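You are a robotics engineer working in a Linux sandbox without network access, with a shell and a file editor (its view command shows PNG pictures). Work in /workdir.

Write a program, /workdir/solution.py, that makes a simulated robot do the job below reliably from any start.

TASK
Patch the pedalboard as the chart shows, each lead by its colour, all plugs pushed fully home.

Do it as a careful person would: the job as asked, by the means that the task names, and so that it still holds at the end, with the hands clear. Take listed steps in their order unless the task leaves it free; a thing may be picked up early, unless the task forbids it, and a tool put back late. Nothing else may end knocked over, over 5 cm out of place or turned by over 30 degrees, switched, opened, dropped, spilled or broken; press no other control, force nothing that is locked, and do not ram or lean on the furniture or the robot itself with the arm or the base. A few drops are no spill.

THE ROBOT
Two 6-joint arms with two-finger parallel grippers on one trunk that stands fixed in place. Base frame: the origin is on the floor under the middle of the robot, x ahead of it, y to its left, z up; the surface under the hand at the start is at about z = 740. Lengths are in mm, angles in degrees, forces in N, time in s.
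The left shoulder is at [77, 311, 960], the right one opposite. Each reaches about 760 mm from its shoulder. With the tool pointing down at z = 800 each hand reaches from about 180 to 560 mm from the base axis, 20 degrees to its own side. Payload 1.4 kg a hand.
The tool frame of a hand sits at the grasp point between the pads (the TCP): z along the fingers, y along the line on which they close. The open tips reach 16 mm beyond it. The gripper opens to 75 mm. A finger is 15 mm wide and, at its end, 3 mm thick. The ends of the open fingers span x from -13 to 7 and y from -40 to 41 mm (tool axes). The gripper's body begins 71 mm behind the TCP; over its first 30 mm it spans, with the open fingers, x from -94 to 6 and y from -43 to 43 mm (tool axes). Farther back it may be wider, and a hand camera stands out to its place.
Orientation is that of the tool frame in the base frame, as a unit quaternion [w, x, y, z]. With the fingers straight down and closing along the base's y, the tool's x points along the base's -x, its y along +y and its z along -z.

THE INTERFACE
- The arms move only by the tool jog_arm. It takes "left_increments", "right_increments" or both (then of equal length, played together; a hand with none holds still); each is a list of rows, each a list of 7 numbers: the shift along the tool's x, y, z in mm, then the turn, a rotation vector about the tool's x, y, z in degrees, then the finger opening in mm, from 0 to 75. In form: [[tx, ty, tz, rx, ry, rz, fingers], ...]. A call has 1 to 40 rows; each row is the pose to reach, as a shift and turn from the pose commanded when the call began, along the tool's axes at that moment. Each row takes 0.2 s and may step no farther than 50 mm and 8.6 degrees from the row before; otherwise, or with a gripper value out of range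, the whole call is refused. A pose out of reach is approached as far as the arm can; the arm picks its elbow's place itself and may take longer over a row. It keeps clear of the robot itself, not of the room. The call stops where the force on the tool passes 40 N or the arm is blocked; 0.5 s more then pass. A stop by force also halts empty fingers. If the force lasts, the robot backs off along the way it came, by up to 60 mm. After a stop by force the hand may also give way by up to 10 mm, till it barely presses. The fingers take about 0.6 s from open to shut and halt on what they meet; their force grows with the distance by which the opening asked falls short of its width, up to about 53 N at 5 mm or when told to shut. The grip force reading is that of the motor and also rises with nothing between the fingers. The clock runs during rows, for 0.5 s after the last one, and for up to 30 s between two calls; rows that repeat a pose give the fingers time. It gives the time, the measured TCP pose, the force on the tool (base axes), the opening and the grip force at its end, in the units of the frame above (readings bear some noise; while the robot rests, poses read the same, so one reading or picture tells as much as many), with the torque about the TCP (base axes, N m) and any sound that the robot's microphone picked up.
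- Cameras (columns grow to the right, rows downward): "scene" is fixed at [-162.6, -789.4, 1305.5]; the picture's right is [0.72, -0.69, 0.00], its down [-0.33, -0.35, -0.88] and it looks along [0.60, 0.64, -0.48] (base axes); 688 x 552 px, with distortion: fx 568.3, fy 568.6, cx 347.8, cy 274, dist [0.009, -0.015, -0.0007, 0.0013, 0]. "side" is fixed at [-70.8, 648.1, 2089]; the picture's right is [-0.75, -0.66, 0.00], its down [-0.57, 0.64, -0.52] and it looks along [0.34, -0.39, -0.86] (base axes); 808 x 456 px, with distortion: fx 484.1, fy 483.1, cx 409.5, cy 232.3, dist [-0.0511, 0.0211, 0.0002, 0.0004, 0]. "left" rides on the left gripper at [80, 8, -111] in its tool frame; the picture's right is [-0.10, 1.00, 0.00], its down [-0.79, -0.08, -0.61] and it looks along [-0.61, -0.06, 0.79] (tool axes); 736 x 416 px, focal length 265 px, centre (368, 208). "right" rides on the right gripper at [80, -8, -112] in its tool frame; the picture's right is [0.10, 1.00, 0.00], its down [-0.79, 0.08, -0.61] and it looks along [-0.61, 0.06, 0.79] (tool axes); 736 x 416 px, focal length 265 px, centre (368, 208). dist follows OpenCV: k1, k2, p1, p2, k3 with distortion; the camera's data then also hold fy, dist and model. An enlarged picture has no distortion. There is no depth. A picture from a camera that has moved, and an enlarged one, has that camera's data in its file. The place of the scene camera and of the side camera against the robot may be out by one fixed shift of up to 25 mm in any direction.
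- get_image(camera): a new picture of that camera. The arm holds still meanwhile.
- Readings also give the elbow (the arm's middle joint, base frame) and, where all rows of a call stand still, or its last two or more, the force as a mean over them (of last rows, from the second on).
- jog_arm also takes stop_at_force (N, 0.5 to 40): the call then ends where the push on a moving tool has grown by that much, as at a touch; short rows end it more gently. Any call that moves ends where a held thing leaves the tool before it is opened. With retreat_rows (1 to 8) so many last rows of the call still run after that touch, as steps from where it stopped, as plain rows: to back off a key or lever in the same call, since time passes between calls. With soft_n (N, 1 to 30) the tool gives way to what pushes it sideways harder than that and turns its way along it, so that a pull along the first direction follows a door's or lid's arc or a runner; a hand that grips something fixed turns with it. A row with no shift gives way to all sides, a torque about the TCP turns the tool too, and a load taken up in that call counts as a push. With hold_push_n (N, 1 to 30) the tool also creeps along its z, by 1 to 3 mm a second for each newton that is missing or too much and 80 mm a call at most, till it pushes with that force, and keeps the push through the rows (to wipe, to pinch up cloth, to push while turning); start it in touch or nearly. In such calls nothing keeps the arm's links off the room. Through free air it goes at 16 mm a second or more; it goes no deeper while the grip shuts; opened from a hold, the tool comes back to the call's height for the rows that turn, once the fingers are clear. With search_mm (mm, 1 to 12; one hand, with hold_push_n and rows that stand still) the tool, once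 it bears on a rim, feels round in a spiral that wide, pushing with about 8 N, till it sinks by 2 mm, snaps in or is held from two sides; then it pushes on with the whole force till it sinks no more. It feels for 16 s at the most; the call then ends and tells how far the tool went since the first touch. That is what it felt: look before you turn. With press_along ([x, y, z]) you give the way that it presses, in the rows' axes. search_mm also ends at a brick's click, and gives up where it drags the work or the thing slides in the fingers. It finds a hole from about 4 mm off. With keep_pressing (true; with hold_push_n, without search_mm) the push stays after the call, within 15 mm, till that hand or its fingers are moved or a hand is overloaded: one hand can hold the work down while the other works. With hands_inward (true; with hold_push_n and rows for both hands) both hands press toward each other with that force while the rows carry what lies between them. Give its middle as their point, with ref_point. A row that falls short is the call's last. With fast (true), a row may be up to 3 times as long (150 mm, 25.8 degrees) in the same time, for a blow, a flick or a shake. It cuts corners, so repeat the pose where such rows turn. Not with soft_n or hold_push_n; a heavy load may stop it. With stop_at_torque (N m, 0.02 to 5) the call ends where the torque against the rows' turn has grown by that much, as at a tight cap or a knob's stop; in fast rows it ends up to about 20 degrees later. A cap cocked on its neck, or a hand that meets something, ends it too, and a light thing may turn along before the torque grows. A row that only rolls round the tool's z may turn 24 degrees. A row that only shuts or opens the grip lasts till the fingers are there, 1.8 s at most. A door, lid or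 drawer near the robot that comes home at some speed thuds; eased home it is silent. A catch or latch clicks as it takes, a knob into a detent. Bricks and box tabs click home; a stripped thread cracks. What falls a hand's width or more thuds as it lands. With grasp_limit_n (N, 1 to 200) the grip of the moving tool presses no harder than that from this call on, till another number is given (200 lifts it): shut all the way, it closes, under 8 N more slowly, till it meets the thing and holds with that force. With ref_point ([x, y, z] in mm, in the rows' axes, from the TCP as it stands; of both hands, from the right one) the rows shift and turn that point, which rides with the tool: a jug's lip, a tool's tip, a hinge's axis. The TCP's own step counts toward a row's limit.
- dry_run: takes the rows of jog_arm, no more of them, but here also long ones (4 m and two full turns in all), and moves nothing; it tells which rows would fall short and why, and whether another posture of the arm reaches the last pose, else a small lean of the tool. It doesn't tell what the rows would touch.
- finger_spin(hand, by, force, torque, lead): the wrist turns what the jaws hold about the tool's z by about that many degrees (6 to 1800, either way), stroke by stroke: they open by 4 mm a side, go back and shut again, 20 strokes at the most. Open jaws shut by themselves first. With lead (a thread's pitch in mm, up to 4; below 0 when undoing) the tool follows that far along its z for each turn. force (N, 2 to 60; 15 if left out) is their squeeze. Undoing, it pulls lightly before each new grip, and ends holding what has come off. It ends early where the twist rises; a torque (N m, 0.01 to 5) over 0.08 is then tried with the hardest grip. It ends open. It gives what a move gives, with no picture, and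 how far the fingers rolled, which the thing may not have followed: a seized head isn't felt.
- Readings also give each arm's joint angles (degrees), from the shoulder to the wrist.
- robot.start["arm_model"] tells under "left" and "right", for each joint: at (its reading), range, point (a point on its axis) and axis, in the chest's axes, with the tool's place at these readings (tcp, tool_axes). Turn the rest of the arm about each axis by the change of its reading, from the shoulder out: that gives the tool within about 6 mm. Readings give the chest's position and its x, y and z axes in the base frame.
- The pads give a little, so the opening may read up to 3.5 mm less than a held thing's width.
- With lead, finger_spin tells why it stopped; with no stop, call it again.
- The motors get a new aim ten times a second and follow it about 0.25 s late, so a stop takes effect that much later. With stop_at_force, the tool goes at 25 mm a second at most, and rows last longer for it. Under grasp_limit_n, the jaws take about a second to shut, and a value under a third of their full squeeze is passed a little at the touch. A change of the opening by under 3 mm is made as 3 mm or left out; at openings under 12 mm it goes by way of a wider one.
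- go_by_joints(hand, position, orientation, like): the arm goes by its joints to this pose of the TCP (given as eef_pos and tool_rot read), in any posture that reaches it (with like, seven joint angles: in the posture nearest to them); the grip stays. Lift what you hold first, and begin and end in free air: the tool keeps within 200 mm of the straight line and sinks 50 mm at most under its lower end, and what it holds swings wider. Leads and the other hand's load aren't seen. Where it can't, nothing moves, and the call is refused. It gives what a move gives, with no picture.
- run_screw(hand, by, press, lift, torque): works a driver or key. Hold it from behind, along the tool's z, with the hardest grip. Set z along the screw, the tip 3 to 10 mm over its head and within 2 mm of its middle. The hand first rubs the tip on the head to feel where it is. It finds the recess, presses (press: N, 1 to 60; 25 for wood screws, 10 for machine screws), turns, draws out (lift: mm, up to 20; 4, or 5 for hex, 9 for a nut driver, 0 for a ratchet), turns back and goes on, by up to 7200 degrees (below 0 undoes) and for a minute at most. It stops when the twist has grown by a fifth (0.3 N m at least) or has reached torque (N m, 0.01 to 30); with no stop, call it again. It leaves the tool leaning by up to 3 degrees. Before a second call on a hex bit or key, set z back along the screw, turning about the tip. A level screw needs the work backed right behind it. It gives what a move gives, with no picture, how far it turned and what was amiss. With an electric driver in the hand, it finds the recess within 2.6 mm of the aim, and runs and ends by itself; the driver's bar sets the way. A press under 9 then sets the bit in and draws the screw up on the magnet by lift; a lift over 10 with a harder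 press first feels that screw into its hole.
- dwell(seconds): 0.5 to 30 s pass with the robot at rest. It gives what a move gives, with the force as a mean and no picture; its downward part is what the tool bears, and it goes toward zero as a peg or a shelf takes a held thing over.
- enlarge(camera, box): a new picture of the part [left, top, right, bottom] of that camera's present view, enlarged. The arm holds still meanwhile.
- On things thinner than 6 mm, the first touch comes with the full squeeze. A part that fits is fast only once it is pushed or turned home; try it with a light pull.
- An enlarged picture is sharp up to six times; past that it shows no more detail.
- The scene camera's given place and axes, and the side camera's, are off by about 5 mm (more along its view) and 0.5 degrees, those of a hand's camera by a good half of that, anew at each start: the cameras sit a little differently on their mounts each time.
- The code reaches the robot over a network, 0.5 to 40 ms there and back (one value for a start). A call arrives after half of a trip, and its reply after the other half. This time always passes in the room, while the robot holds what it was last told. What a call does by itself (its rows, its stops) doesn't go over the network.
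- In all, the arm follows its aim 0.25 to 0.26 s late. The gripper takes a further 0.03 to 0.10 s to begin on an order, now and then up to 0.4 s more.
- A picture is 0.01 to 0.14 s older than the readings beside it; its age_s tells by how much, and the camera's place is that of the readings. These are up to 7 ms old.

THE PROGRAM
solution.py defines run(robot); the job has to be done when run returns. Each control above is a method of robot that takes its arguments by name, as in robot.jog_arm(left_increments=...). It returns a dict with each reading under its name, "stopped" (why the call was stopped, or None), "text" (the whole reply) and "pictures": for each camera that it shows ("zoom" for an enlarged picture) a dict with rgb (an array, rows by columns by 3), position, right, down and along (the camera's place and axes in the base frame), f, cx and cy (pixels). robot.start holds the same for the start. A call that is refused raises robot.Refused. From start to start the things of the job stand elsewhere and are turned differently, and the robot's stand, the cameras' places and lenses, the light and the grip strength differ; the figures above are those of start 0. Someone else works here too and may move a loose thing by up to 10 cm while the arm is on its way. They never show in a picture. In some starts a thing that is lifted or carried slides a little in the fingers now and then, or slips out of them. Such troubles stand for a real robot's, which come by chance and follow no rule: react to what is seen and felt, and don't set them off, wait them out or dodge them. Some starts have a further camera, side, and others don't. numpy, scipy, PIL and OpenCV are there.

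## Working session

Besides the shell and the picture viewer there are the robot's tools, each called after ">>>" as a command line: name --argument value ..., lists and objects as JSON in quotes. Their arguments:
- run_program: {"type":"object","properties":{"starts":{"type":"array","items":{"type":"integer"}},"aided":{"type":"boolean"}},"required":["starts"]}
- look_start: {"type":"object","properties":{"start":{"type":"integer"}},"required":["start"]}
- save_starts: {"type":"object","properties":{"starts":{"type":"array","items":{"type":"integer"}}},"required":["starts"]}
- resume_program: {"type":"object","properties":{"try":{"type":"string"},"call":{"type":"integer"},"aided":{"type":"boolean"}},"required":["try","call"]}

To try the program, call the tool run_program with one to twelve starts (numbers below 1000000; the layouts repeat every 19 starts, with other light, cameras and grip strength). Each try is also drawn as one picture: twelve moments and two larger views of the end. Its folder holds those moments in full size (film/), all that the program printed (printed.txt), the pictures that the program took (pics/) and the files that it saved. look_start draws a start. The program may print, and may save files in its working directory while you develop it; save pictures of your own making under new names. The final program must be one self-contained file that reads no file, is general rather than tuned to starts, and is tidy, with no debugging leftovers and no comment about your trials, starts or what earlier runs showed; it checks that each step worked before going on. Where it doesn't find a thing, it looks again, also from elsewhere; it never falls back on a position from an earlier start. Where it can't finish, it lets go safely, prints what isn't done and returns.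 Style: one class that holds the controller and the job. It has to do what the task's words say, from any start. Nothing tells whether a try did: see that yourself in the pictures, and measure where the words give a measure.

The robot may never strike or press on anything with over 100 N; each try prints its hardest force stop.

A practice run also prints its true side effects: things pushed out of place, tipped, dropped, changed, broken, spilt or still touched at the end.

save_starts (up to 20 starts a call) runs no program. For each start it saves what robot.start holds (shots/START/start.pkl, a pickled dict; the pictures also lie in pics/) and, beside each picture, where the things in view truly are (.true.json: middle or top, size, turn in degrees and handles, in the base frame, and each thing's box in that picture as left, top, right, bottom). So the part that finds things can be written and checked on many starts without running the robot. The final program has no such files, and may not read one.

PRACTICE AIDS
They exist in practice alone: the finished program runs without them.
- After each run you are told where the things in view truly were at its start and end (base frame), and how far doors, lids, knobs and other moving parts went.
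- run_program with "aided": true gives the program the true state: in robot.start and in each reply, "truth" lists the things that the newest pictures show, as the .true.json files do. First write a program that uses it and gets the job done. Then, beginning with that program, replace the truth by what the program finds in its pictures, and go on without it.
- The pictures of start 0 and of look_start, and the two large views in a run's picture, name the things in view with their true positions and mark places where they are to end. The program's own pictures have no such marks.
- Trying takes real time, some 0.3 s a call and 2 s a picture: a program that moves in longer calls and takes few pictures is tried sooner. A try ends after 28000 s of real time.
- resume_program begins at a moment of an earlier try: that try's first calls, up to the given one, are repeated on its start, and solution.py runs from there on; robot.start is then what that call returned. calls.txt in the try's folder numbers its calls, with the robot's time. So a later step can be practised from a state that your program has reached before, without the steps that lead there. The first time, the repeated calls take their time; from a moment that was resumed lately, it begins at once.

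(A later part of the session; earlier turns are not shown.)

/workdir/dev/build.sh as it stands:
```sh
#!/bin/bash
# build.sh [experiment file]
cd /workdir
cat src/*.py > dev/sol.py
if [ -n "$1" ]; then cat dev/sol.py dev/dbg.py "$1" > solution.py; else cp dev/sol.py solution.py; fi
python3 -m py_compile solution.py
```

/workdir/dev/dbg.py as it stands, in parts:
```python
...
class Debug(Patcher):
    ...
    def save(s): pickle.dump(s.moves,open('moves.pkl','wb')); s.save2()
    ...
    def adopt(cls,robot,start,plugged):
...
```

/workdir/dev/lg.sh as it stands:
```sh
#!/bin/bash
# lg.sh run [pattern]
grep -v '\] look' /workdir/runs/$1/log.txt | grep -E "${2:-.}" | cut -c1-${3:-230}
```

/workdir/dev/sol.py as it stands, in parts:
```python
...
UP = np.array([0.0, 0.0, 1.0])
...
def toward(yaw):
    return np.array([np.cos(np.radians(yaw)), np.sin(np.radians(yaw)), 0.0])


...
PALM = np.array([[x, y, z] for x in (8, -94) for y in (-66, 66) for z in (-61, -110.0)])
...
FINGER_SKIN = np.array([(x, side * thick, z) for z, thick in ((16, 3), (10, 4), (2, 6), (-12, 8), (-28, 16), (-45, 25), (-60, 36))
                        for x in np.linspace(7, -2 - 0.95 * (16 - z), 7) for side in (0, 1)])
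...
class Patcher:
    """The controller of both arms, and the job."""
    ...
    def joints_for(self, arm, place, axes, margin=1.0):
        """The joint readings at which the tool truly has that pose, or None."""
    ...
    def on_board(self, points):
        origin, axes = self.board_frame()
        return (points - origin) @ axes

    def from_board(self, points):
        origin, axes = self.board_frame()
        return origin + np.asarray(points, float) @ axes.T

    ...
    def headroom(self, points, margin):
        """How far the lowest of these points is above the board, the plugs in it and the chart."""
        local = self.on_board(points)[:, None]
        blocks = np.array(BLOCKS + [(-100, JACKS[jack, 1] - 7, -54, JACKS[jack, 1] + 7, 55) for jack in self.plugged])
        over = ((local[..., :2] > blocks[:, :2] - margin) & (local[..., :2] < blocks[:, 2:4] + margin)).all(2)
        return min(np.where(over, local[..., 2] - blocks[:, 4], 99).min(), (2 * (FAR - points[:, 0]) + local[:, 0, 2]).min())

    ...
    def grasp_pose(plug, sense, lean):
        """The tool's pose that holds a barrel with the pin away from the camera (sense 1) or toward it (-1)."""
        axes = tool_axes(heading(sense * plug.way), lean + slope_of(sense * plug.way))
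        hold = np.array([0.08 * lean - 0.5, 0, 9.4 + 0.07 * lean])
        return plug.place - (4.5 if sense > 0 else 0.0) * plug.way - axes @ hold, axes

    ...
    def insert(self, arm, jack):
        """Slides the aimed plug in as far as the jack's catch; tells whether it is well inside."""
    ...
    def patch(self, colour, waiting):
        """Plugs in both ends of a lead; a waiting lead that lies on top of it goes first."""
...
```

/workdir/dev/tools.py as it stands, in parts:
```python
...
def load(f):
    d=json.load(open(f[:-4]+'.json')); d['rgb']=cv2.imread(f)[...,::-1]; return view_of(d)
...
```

View /workdir/runs/055_start105/film.png

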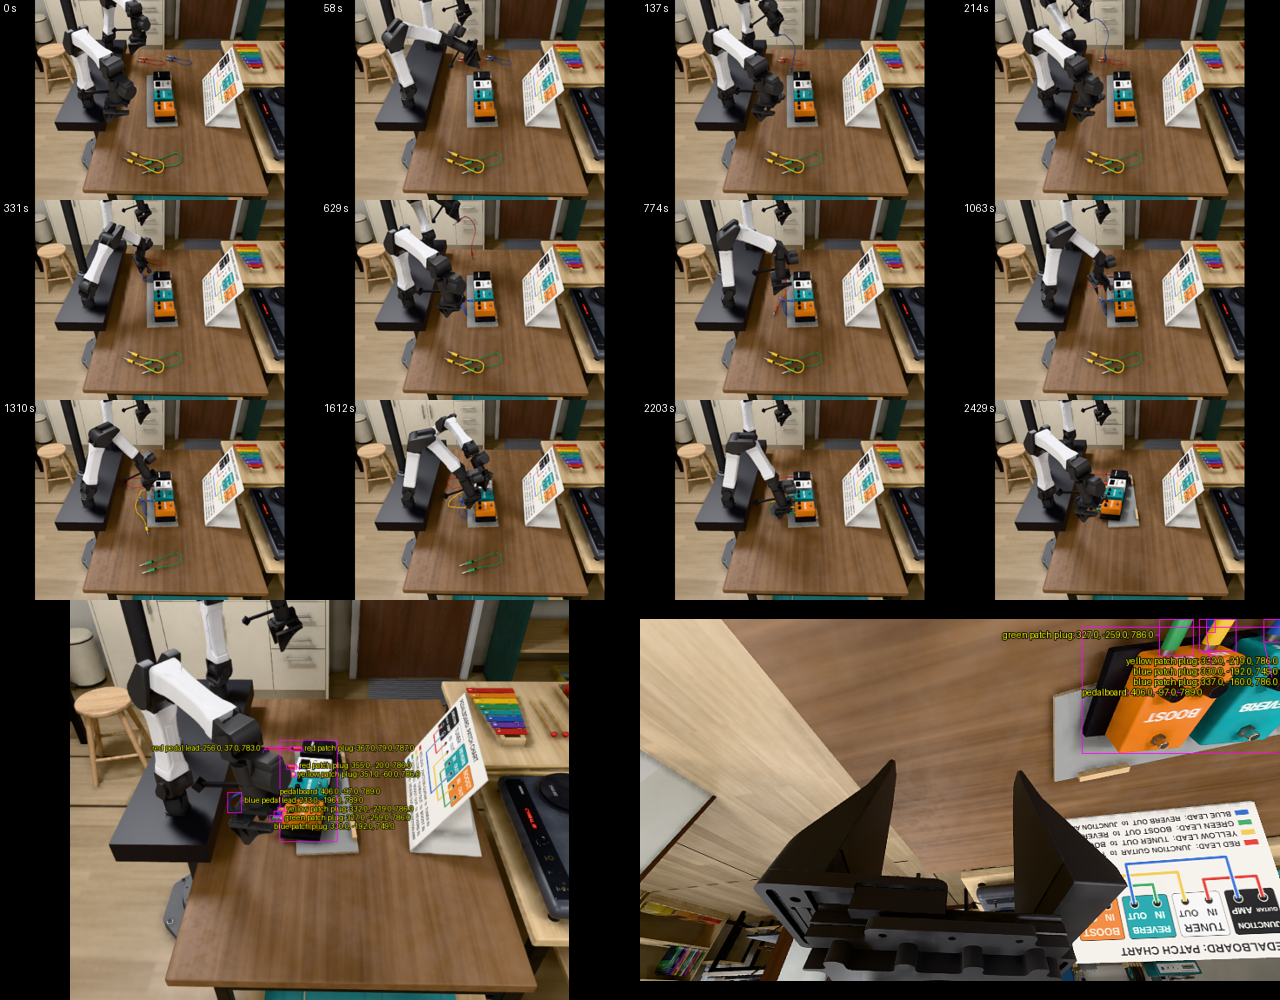

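View /workdir/tmp/v.jpg

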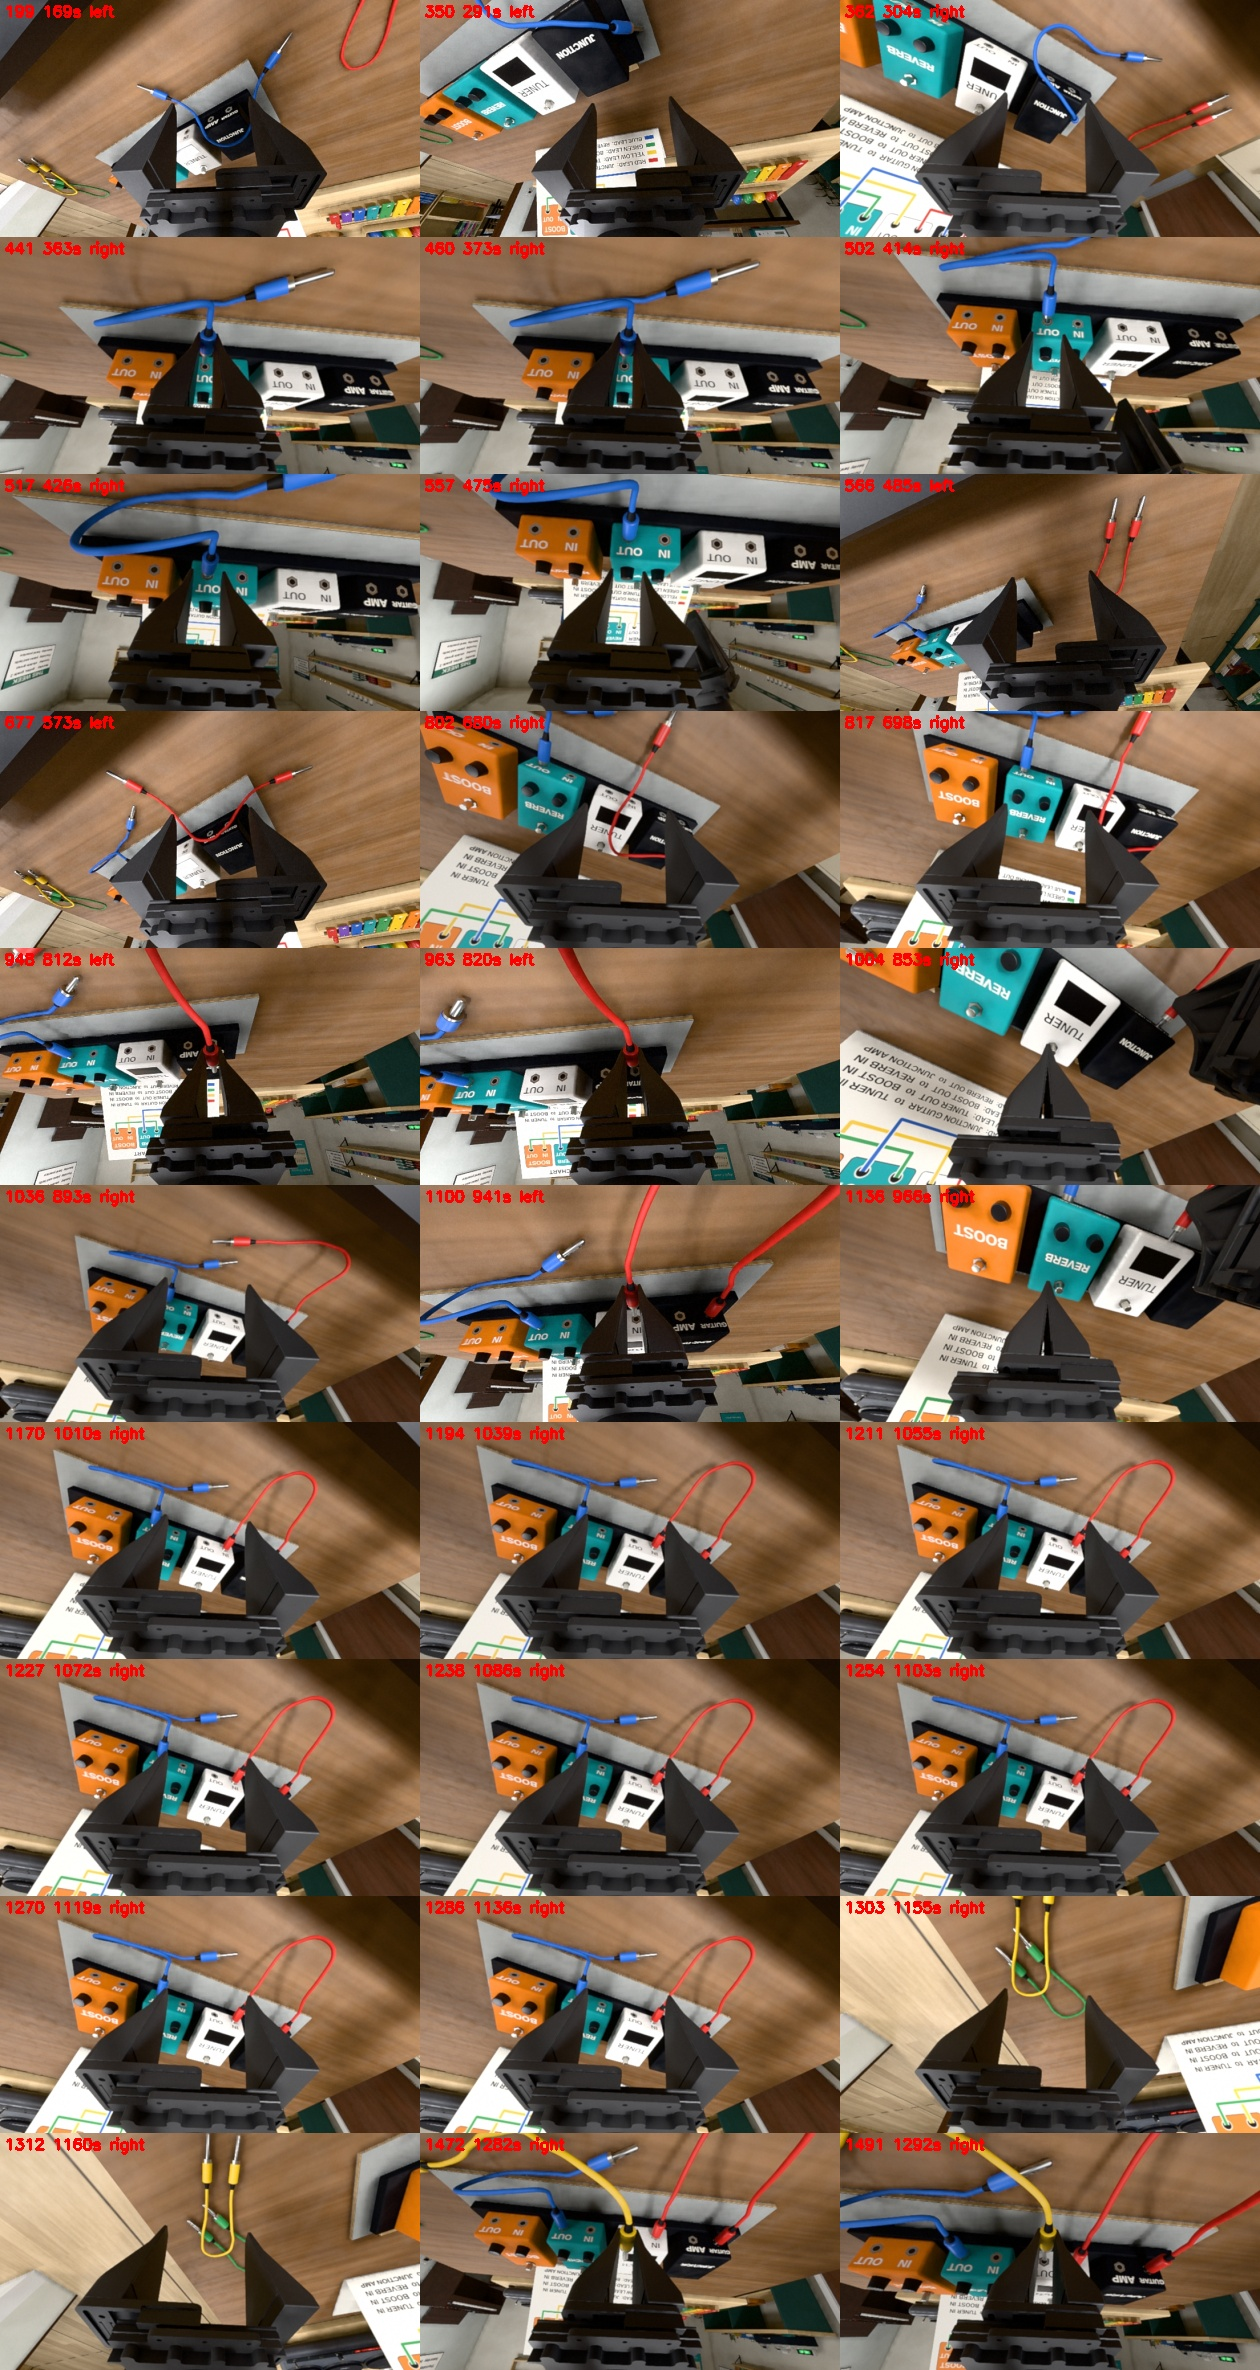

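>>> save_starts --starts '[105]'

```text
shots/105: start.pkl, pics/000_scene.true.json, pics/000_right.true.json, pics/000_left.true.json, pics/000_side.true.json
```

```bash
cd /workdir && sed -n '1155,1200p' runs/055_start105/calls.txt | paste -sd' ' | fold -w 220; cat tmp/r1.py; grep -n "self.trace" src/*.py | cut -c1-170; cat > tmp/r2.py <<'E'
def run(robot):
    d=Debug.adopt(robot,105,[0,2,5]); d.cap=700
    d.last_seen['blue']=[d.from_board([-130,-30,0])]
    try: d.patch('blue',[])
    finally: d.save()
E
dev/build.sh tmp/r2.py
```

```text
1155 992.6 s dry_run 1156 995.1 s jog_arm 1157 996.5 s jog_arm 1158 996.5 s dry_run 1159 996.6 s dry_run 1160 999.3 s jog_arm 1161 999.3 s get_image 1162 999.4 s enlarge 1163 999.7 s dry_run 1164 999.8 s dry_run 1165 100
5.1 s jog_arm 1166 1006.6 s jog_arm 1167 1006.7 s dry_run 1168 1006.7 s dry_run 1169 1009.7 s jog_arm 1170 1009.7 s get_image 1171 1009.8 s enlarge 1172 1010.0 s dry_run 1173 1011.4 s jog_arm 1174 1011.5 s dry_run 1175 1
011.5 s dry_run 1176 1017.0 s jog_arm 1177 1017.1 s enlarge 1178 1018.5 s jog_arm 1179 1018.6 s dry_run 1180 1018.6 s dry_run 1181 1024.2 s jog_arm 1182 1024.2 s get_image 1183 1024.3 s enlarge 1184 1024.5 s dry_run 1185
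 1025.8 s jog_arm 1186 1025.9 s dry_run 1187 1026.0 s dry_run 1188 1031.7 s jog_arm 1189 1031.7 s enlarge 1190 1033.2 s jog_arm 1191 1033.2 s dry_run 1192 1033.3 s dry_run 1193 1038.8 s jog_arm 1194 1038.9 s get_image 11
95 1039.0 s enlarge 1196 1039.2 s dry_run 1197 1040.5 s jog_arm 1198 1040.6 s dry_run 1199 1040.6 s dry_run 1200 1046.2 s jog_arm
def run(robot):
    d=Debug.adopt(robot,63,(1,5,4,7)); d.cap=1200
    try:
        d.last_seen['yellow']=[np.array([330,-300,747.])]; d.setbacks['yellow']=1
        d.patch('yellow',[])
        for arm in d.arms.values(): d.park(arm)
    except RuntimeError: pass
    finally: d.save()
src/e_class.py:128:        self.trace("centre", shift=shift, share=share)
src/e_class.py:157:        self.trace("board", view=nudged(seen, step, pivot), step=step, agree=agree, sought=sought, sd=np.sqrt(np.diag(after)))
src/e_class.py:168:        self.trace("guess", guess=guess, score=score)
src/e_class.py:199:            self.trace("refused", text=str(refusal))
src/e_class.py:202:            self.trace("rehearsal", text=__import__("re").sub(r"(, \d+)+", "..", reply["text"])[:200], count=count)
src/e_class.py:214:                self.trace("refused", text=str(refusal))
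src/e_class.py:222:                self.trace("stop", text=reply["stopped"] or reply["text"][reply["text"].index("out of reach"):][:200])
src/e_class.py:235:            self.trace("refused", text=str(refusal))
src/e_class.py:273:            self.trace("held back", strain=strain, place=self.pose(arm)[0])
src/e_class.py:363:        self.trace("settle", tries=attempt, miss=miss)
src/f_job.py:31:            self.trace("no way", start=self.pose(arm)[0], stop=place)
src/f_job.py:147:            self.trace("chart", chart=reading)
src/f_job.py:220:        self.trace("located", colour=colour, plugs=[(plug.place.round(), round(heading(plug.way))) for plug in found], over=over)
src/f_job.py:234:            self.trace("examine", found=None)
src/f_job.py:245:        self.trace("examine", place=best.place, yaw=heading(best.way), slope=slope_of(best.way), score=best.score,
src/f_job.py:302:        self.trace("picked", w=self.width(arm), F=self.force(arm), place=arm.held.place, way=arm.held.way, sense=sense, lean=lean, pinned=pinned)
src/f_job.py:317:        self.trace("straddle", crossed=crossed.sum(), crossings=crossings.sum(), view=view)
src/f_job.py:329:        self.trace("hold", place=best.place, pitch=slope_of(best.way), share=best.share, view=view, plug=best)
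src/f_job.py:427:                self.trace("lay", touch=touch, way=heading(way))
src/f_job.py:478:                self.trace("trail", touch=touch, goal=goal)
src/f_job.py:512:                self.trace("stage", place=place, way=heading(way), springs=springs)
src/f_job.py:553:        self.trace("tug", hand=arm.hand, place=place, yaw=yaw_of(axes), loose=loose)
src/f_job.py:568:        self.trace("tugging", w=self.width(arm))
src/f_job.py:654:            self.trace("aim", gap=gap, off=offset, way=self.held_plug(arm).way @ self.board_frame()[1])
src/f_job.py:670:            self.trace("enter", off=self.tip_offset(arm, jack), jack=jack)
src/f_job.py:676:            self.trace("push", n=newtons, depth=depth, off=self.tip_offset(arm, jack))
src/f_job.py:703:        self.trace("inspect", jack=jack, gap=JACKS[jack, 0] - COLLAR - fit.place[0], share=fit.share, place=fit.place - JACKS[jack], way=fit.way, view=vi
src/f_job.py:774:        self.trace("holding", hand=helper.hand, spot=hold.spot, yaw=yaw_of(hold.axes), slope=slope_of(hold.axes[:, 2]), force=hold.force)
src/f_job.py:808:            self.trace("shove", n=newtons + extra, heard=self.heard, off=self.tip_offset(arm, jack), jack=jack, helper=self.on_board(self.pose(helper)[0]
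src/f_job.py:887:                self.trace("plan", hand=arm.hand, colour=plug.colour, lean=lean, jack=jack)
```

>>> resume_program --try "055_start105" --call 1169 --aided true

```text
start 105: the program ran to its end; ended at 1290 s after 272 calls; force stops 0; side effects: none; picture: runs/057_start105/film.png
truly, at the start (base frame, mm): red pedal lead middle [390.0, 301.0, 743.0]; red patch plug middle [290.0, 350.0, 747.0], turned -105.0 degrees; red patch plug middle [279.0, 309.0, 747.0], turned -105.0 degrees; yellow pedal lead middle [400.0, -595.0, 752.0]; yellow patch plug middle [309.0, -532.0, 747.0], turned -115.0 degrees; yellow patch plug middle [292.0, -570.0, 747.0], turned -115.0 degrees; green pedal lead middle [487.0, -566.0, 743.0]; green patch plug middle [378.0, -589.0, 747.0], turned -68.0 degrees; green patch plug middle [394.0, -627.0, 747.0], turned -68.0 degrees; blue pedal lead middle [597.0, 310.0, 743.0]; blue patch plug middle [505.0, 373.0, 747.0], turned -113.0 degrees; blue patch plug middle [488.0, 334.0, 747.0], turned -113.0 degrees; pedalboard middle [451.0, -112.0, 789.0], turned -86.0 degrees; patching work board middle [436.0, -113.0, 751.0], turned -86.0 degrees
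truly, at the end (base frame, mm): red pedal lead middle [282.0, -7.0, 784.0]; red patch plug middle [384.0, 54.0, 787.0], turned 93.0 degrees; red patch plug middle [390.0, -45.0, 787.0], turned -86.0 degrees; yellow pedal lead middle [400.0, -595.0, 752.0]; yellow patch plug middle [309.0, -532.0, 747.0], turned -115.0 degrees; yellow patch plug middle [292.0, -570.0, 747.0], turned -115.0 degrees; green pedal lead middle [487.0, -566.0, 743.0]; green patch plug middle [378.0, -589.0, 747.0], turned -68.0 degrees; green patch plug middle [394.0, -627.0, 747.0], turned -68.0 degrees; blue pedal lead middle [345.0, -229.0, 773.0]; blue patch plug middle [312.0, -123.0, 747.0], turned -148.0 degrees; blue patch plug middle [398.0, -185.0, 787.0], turned 93.0 degrees; pedalboard middle [454.0, -111.0, 789.0], turned -86.0 degrees; patching work board middle [438.0, -112.0, 751.0], turned -86.0 degrees
```

```bash
cd /workdir && dev/lg.sh 057_start105 . 240 | grep -v -E "\] (board|settle|centre|guess)" | head -50; python3 tmp/show.py 2>&1 | tail -2; cat tmp/show.py
```

```text
[53] SNAP locate {'colour': 'blue'}
[58] examine place=[ 321.53 -144.12  749.65] yaw=120.18 slope=0.57 score=0.9 share=0.87 crossed=0
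[58] located colour=blue plugs=[(array([ 322., -144.,  750.]), 120)] over=set()
[59] plan hand=right colour=blue lean=14 jack=1
[64] examine place=[ 324.16 -146.61  747.91] yaw=119.8 slope=1.27 score=0.9 share=0.79 crossed=0
[64] SNAP locate {'colour': 'blue'}
[70] examine place=[ 322.5  -144.37  749.73] yaw=120.01 slope=0.54 score=0.9 share=0.92 crossed=0
[70] located colour=blue plugs=[(array([ 323., -144.,  750.]), 120)] over=set()
[71] plan hand=right colour=blue lean=14 jack=1
[76] examine place=[ 323.63 -145.67  748.  ] yaw=119.97 slope=1.25 score=0.9 share=0.83 crossed=0
[76] SNAP locate {'colour': 'blue'}
[82] examine place=[ 322.33 -143.97  749.55] yaw=120.11 slope=0.65 score=0.9 share=0.9 crossed=0
[82] located colour=blue plugs=[(array([ 322., -144.,  750.]), 120)] over=set()
[83] plan hand=right colour=blue lean=14 jack=1
[88] examine place=[ 324.47 -146.12  748.09] yaw=119.81 slope=1.13 score=0.9 share=0.81 crossed=0
[88] SNAP locate {'colour': 'blue'}
[94] examine place=[ 322.29 -144.    749.43] yaw=120.07 slope=0.68 score=0.9 share=0.98 crossed=0
[94] located colour=blue plugs=[(array([ 322., -144.,  749.]), 120)] over=set()
[99] plan hand=right colour=blue lean=14 jack=1
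[104] examine place=[ 324.45 -146.18  748.55] yaw=119.82 slope=1.06 score=0.9 share=0.76 crossed=0
[104] SNAP locate {'colour': 'blue'}
[110] examine place=[ 322.2  -144.1   749.35] yaw=120.06 slope=0.53 score=0.9 share=0.88 crossed=0
[110] located colour=blue plugs=[(array([ 322., -144.,  749.]), 120)] over=set()
[115] plan hand=right colour=blue lean=14 jack=1
[120] examine place=[ 323.89 -146.4   748.  ] yaw=119.78 slope=1.08 score=0.9 share=0.83 crossed=0
[120] SNAP locate {'colour': 'blue'}
[126] examine place=[ 322.66 -143.77  749.64] yaw=120.04 slope=0.4 score=0.9 share=0.9 crossed=0
[126] located colour=blue plugs=[(array([ 323., -144.,  750.]), 120)] over=set()
[131] plan hand=right colour=blue lean=14 jack=1
[136] examine place=[ 323.89 -146.25  748.27] yaw=119.73 slope=1.2 score=0.9 share=0.79 crossed=0
[136] SNAP locate {'colour': 'blue'}
[142] examine place=[ 322.6  -144.02  749.62] yaw=120.01 slope=0.49 score=0.9 share=0.9 crossed=0
[142] located colour=blue plugs=[(array([ 323., -144.,  750.]), 120)] over=set()
[147] plan hand=right colour=blue lean=14 jack=1
[152] examine place=[ 323.89 -146.41  748.49] yaw=119.78 slope=0.25 score=0.9 share=0.67 crossed=0
[160] examine place=[ 323.48 -144.41  748.48] yaw=120.05 slope=0.94 score=0.89 share=0.77 crossed=0
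[160] SNAP locate {'colour': 'blue'}
[166] examine place=[ 321.83 -143.75  748.55] yaw=120.16 slope=0.73 score=0.9 share=0.92 crossed=0
[166] located colour=blue plugs=[(array([ 322., -144.,  749.]), 120)] over=set()
[171] plan hand=right colour=blue lean=14 jack=1
[176] examine place=[ 324.17 -145.46  747.86] yaw=119.69 slope=1.41 score=0.9 share=0.8 crossed=0
[176] SNAP locate {'colour': 'blue'}
[182] examine place=[ 322.32 -143.91  749.13] yaw=120.07 slope=0.46 score=0.9 share=0.82 crossed=0
[182] located colour=blue plugs=[(array([ 322., -144.,  749.]), 120)] over=set()
[187] plan hand=right colour=blue lean=14 jack=1
[192] examine place=[ 324.04 -145.72  748.23] yaw=119.91 slope=1.32 score=0.9 share=0.83 crossed=0
[192] SNAP locate {'colour': 'blue'}
[198] examine place=[ 322.56 -143.75  749.41] yaw=120.02 slope=0.5 score=0.9 share=0.85 crossed=0
[198] located colour=blue plugs=[(array([ 323., -144.,  749.]), 120)] over=set()
[203] plan hand=right colour=blue lean=14 jack=1
        ~~~~~~~~^^^
IndexError: list index out of range
import sys; sys.path.insert(0,'dev')
from tools import *
run=sys.argv[1]; calls=[int(c) for c in sys.argv[2].split(',')]; cols=int(sys.argv[3]) if len(sys.argv)>3 else 2
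W=int(sys.argv[4]) if len(sys.argv)>4 else 640
tr,pic=load_run(run); ims=[]
for c in calls:
    cc=max(k for k in pic if k<=c); im=cv2.imread(pic[cc])
    for t in tr:
        if t['call']==cc and t['tag'] in('examine','hold','inspect') and 'plug' in t:
            v=t['view']; dots(im,v,plug_outline(v.place,t['plug'],unit(v.place-t['plug'].place)@t['plug'].way<-.35,t['tag']!='hold')[0],1,(255,255,255),1)
    im=cv2.resize(im,(W,W*416//736),interpolation=cv2.INTER_AREA); cv2.putText(im,str(cc),(4,18),0,.6,(0,0,255),2); ims.append(im)
while len(ims)%cols: ims.append(ims[0]*0)
cv2.imwrite('tmp/v.jpg',np.vstack([np.hstack(ims[i:i+cols]) for i in range(0,len(ims),cols)]))
```

```bash
cd /workdir && cat > tmp/g1.py <<'E'
import pickle,sys,numpy as np
sys.path.insert(0,'/workdir/dev'); import sol
from sol import *
import __main__; __main__.Record=sol.Record
np.set_printoptions(precision=1,suppress=True,linewidth=220)
p=Patcher.__new__(Patcher); vars(p).update(pickle.load(open('runs/057_start105/snap_64.pkl','rb')))
print(p.state[-4:],p.plugged)
for place in ((322.3,-144,749.5),(324.2,-146.4,748)):
  plug=Record(place=np.array(place,float),way=toward(120)); print(p.on_board(plug.place))
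  for arm in p.arms.values():
   for sense in (1,-1):
    for lean in (-12,0,10,14,18,24,30,40):
      pl,ax=p.grasp_pose(plug,sense,lean)
      fingers = np.vstack([(FINGER_SKIN + [0, 15, 0]) * [1, side, 1] for side in (-1, 1)])
      cam=pl+ax@arm.eye-22*UP
      J=[p.joints_for(arm,pl+r*UP,ax,3) is not None for r in (0,55)]
      if all(J): print(arm.hand,sense,lean,'fing',round(p.headroom(pl+fingers@ax.T,1),1),'palm',round(p.headroom(pl+PALM@ax.T,10),1),'cam',round(p.headroom(cam[None],28),1),p.on_board(cam))
E
python3 tmp/g1.py; dev/lg.sh 050_start92 'lay|stage|plan|located|picked' 200 | head -8; dev/lg.sh 048_start67 'lay|stage|plan|located|held back|tug|no way' 170 | head -60
```

```text
[ 459.4 -127.6  740.2    1.9] {0: -0.4, 2: -0.4, 5: -0.4}
[-137.5  -11.9    9.3]
left -1 10 fing 42.5 palm 3.7 cam 99.0 [-180.5   82.3   96.1]
left -1 14 fing 46.2 palm 9.4 cam 99.0 [-183.9   88.5   88.9]
left -1 18 fing 48.3 palm 14.8 cam 99.0 [-187.    94.4   81.4]
left -1 24 fing 54.4 palm 22.0 cam 99.0 [-191.2  102.2   69.2]
left -1 30 fing 57.4 palm 14.0 cam 99.0 [-194.8  109.    56.2]
left -1 40 fing 77.2 palm 7.0 cam 99.0 [-199.4  117.6   33. ]
right 1 -12 fing 66.3 palm 13.7 cam 62.8 [-106.9  -58.   117.8]
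right 1 0 fing 54.7 palm 70.7 cam 50.3 [-95.1 -80.1 105.3]
right 1 10 fing 53.4 palm 51.2 cam 36.2 [-86.3 -96.5  91.2]
right 1 14 fing 36.0 palm 47.8 cam 29.7 [ -83.1 -102.5   84.7]
right 1 18 fing 35.2 palm 0.3 cam 2.8 [ -80.1 -108.1   77.8]
right 1 24 fing 33.7 palm -2.5 cam -8.4 [ -76.1 -115.7   66.6]
right 1 30 fing 32.0 palm -6.0 cam -20.3 [ -72.6 -122.3   54.7]
right 1 40 fing 28.3 palm -30.0 cam -58.8 [ -68.  -130.8   33.2]
right -1 -12 fing -13.8 palm -33.9 cam 99.0 [-166.    30.3  117.8]
right -1 0 fing 23.7 palm -12.3 cam 99.0 [-177.8   52.4  105.3]
right -1 10 fing 42.5 palm 3.7 cam 99.0 [-186.6   68.9   91.2]
right -1 14 fing 46.2 palm 9.4 cam 99.0 [-189.8   74.8   84.7]
right -1 18 fing 48.3 palm 14.8 cam 99.0 [-192.8   80.4   77.8]
right -1 24 fing 54.4 palm 22.0 cam 99.0 [-196.8   88.    66.6]
right -1 30 fing 57.4 palm 14.0 cam 99.0 [-200.4   94.6   54.7]
right -1 40 fing 77.2 palm 7.0 cam 99.0 [-204.9  103.1   33.2]
[-135.7  -14.3    7.8]
left -1 10 fing 41.0 palm 2.2 cam 99.0 [-178.7   79.8   94.6]
left -1 14 fing 42.7 palm 7.9 cam 99.0 [-182.1   86.1   87.4]
left -1 18 fing 46.8 palm 13.3 cam 99.0 [-185.2   91.9   79.9]
left -1 24 fing 49.4 palm 20.5 cam 99.0 [-189.4   99.8   67.7]
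left -1 30 fing 55.9 palm 12.5 cam 99.0 [-193.   106.5   54.7]
left -1 40 fing 75.7 palm 5.5 cam 99.0 [-197.6  115.1   31.5]
right 1 -12 fing 52.9 palm 12.2 cam 61.3 [-105.1  -60.4  116.3]
right 1 0 fing 53.2 palm 69.2 cam 48.8 [-93.3 -82.5 103.8]
right 1 10 fing 35.2 palm 47.5 cam 34.7 [-84.5 -99.   89.7]
right 1 14 fing 34.5 palm 0.3 cam 8.2 [ -81.3 -105.    83.2]
right 1 18 fing 33.7 palm -1.2 cam 1.3 [ -78.3 -110.6   76.3]
right 1 24 fing 32.2 palm -4.0 cam -9.9 [ -74.3 -118.1   65.1]
right 1 30 fing 30.5 palm -7.5 cam -38.8 [ -70.7 -124.7   53.2]
right 1 40 fing 26.8 palm -31.5 cam -60.3 [ -66.2 -133.2   31.7]
right -1 -12 fing -15.3 palm -35.4 cam 99.0 [-164.2   27.8  116.3]
right -1 0 fing 22.2 palm -13.8 cam 99.0 [-176.    49.9  103.8]
right -1 10 fing 41.0 palm 2.2 cam 99.0 [-184.8   66.4   89.7]
right -1 14 fing 42.7 palm 7.9 cam 99.0 [-188.    72.4   83.2]
right -1 18 fing 46.8 palm 13.3 cam 99.0 [-191.    78.    76.3]
right -1 24 fing 49.4 palm 20.5 cam 99.0 [-195.    85.5   65.1]
right -1 30 fing 55.9 palm 12.5 cam 99.0 [-198.5   92.1   53.2]
right -1 40 fing 75.7 palm 5.5 cam 99.0 [-203.1  100.6   31.7]
[65] located colour=blue plugs=[(array([428., 445., 748.]), -156), (array([411., 483., 748.]), -156)] over=set()
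[93] picked w=12.9 F=[-0.7 -0.3  1.1] place=[-0.  -0.  12.1] way=[ 0.94  0.   -0.34] sense=-1 lean=20 pinned=False
[99] lay touch=[440.   515.53 747.07] way=-75.0
[175] located colour=blue plugs=[(array([516., 193., 748.]), -101), (array([451., 273., 744.]), 171)] over=set()
[193] picked w=12.9 F=[1.8 0.5 3.4] place=[ 0.16 -0.   10.76] way=[ 0.94  0.   -0.34] sense=-1 lean=20 pinned=False
[199] lay touch=[440.   515.53 747.07] way=-75.0
[281] located colour=blue plugs=[(array([524., 193., 747.]), -84), (array([622., 334., 747.]), 15)] over=set()
[282] plan hand=left colour=blue lean=18 jack=5
[67] located colour=blue plugs=[(array([513., 313., 748.]), 155), (array([530., 350., 748.]), 155)] over=set()
[97] lay touch=[315.   261.22 747.07] way=-90.0
[187] located colour=blue plugs=[(array([354., 170., 753.]), 114), (array([316., -71., 749.]), -142)] over=set()
[213] lay touch=[315.   261.22 747.07] way=-90.0
[282] held back strain=[ 0.    0.    2.08 -0.38  0.    0.  ] place=[ 320.04 -103.17  821.71]
[286] held back strain=[ 0.   -1.39 -0.48  0.    0.    0.  ] place=[317.63 -96.91 828.56]
[287] stage place=[303.88 106.55 747.29] way=51.78 springs=(0, -18, 18)
[335] located colour=blue plugs=[(array([301., 109., 753.]), 118), (array([427., 122., 754.]), 43)] over=set()
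[339] plan hand=right colour=blue lean=24 jack=5
[487] located colour=blue plugs=[(array([ 320., -136.,  748.]), 112)] over={'red'}
[493] located colour=red plugs=[(array([319., 336., 749.]), 163), (array([307., 296., 748.]), 162)] over=set()
[529] lay touch=[365.   259.08 747.07] way=-105.0
[607] located colour=red plugs=[(array([388., 160., 751.]), 81), (array([256., -75., 749.]), -160)] over=set()
[635] lay touch=[390.   259.08 747.07] way=-105.0
[702] held back strain=[ 0.    0.    2.29 -0.45  0.    0.13] place=[307.71 -71.91 901.37]
[708] stage place=[305.29 165.06 747.5 ] way=51.53 springs=(0, -18, 18)
[754] located colour=red plugs=[(array([305., 159., 748.]), 97), (array([426., 102., 759.]), 11)] over=set()
[758] plan hand=right colour=red lean=24 jack=2
[904] located colour=red plugs=[(array([334., -27., 753.]), 105)] over=set()
[940] stage place=[307.78 115.33 747.63] way=51.48 springs=(0, -18, 18)
[967] located colour=red plugs=[(array([291.,  23., 748.]), 73)] over=set()
[971] plan hand=right colour=red lean=24 jack=0
[1151] located colour=blue plugs=[(array([ 327., -146.,  752.]), 112)] over=set()
[1152] plan hand=right colour=blue lean=14 jack=1
[1163] located colour=blue plugs=[(array([ 326., -146.,  753.]), 112)] over=set()
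[1164] plan hand=right colour=blue lean=14 jack=1
[1175] located colour=blue plugs=[(array([ 325., -146.,  753.]), 112)] over=set()
[1176] plan hand=right colour=blue lean=18 jack=1
[1187] located colour=blue plugs=[(array([ 325., -145.,  753.]), 112)] over=set()
[1192] tug hand=right place=[ 312.78 -330.69  744.  ] yaw=-38.62 loose=193.22
[1203] located colour=blue plugs=[(array([ 325., -145.,  753.]), 112)] over=set()
[1208] tug hand=right place=[ 329.6 -309.   744. ] yaw=-2.98 loose=166.31
[1219] located colour=blue plugs=[(array([ 325., -145.,  752.]), 112)] over=set()
[1224] tug hand=right place=[ 314.35 -292.5   744.  ] yaw=-84.84 loose=152.88
[1236] tugging w=3.4
[1278] located colour=blue plugs=[(array([ 313., -154.,  752.]), 114)] over=set()
[1283] tug hand=right place=[ 320.46 -271.11  744.  ] yaw=67.33 loose=129.53
[1295] tugging w=0.0
[1305] located colour=blue plugs=[(array([ 332., -147.,  753.]), 103)] over=set()
[1310] tug hand=right place=[ 304.29 -295.83  744.  ] yaw=-269.64 loose=158.43
[1322] tugging w=1.1
[1332] located colour=blue plugs=[(array([ 335., -146.,  753.]), 107)] over=set()
[1337] tug hand=right place=[ 343.23 -288.85  744.  ] yaw=70.49 loose=143.93
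[1349] tugging w=3.4
[1386] located colour=blue plugs=[(array([ 348., -151.,  748.]), 100)] over=set()
[1391] tug hand=right place=[ 309.69 -266.56  744.  ] yaw=74.83 loose=131.48
[1403] tugging w=0.9
[1418] located colour=yellow plugs=[(array([ 304., -555.,  752.]), 153), (array([ 285., -591.,  754.]), 153)] over=set()
[1454] lay touch=[ 365.   -519.79  747.07] way=105.0
[1530] located colour=yellow plugs=[(array([ 381., -384.,  752.]), -11), (array([ 275., -210.,  754.]), 71)] over=set()
[1531] plan hand=right colour=yellow lean=24 jack=3
[1664] located colour=yellow plugs=[(array([ 355., -391.,  749.]), -82)] over={'blue'}
[1665] plan hand=right colour=yellow lean=24 jack=6
[1806] located colour=green plugs=[(array([ 386., -642.,  754.]), -160), (array([ 373., -605.,  751.]), -159)] over=set()
[1842] lay touch=[ 440.   -610.47  747.07] way=120.0
[1933] located colour=green plugs=[(array([ 416., -503.,  749.]), -14), (array([ 269., -324.,  752.]), 89)] over=set()
[1934] plan hand=right colour=green lean=24 jack=4
[2088] located colour=green plugs=[(array([ 312., -319.,  748.]), -55)] over=set()
[2089] plan hand=right colour=green lean=24 jack=7
[2111] located colour=green plugs=[(array([ 313., -316.,  751.]), -56)] over=set()
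```

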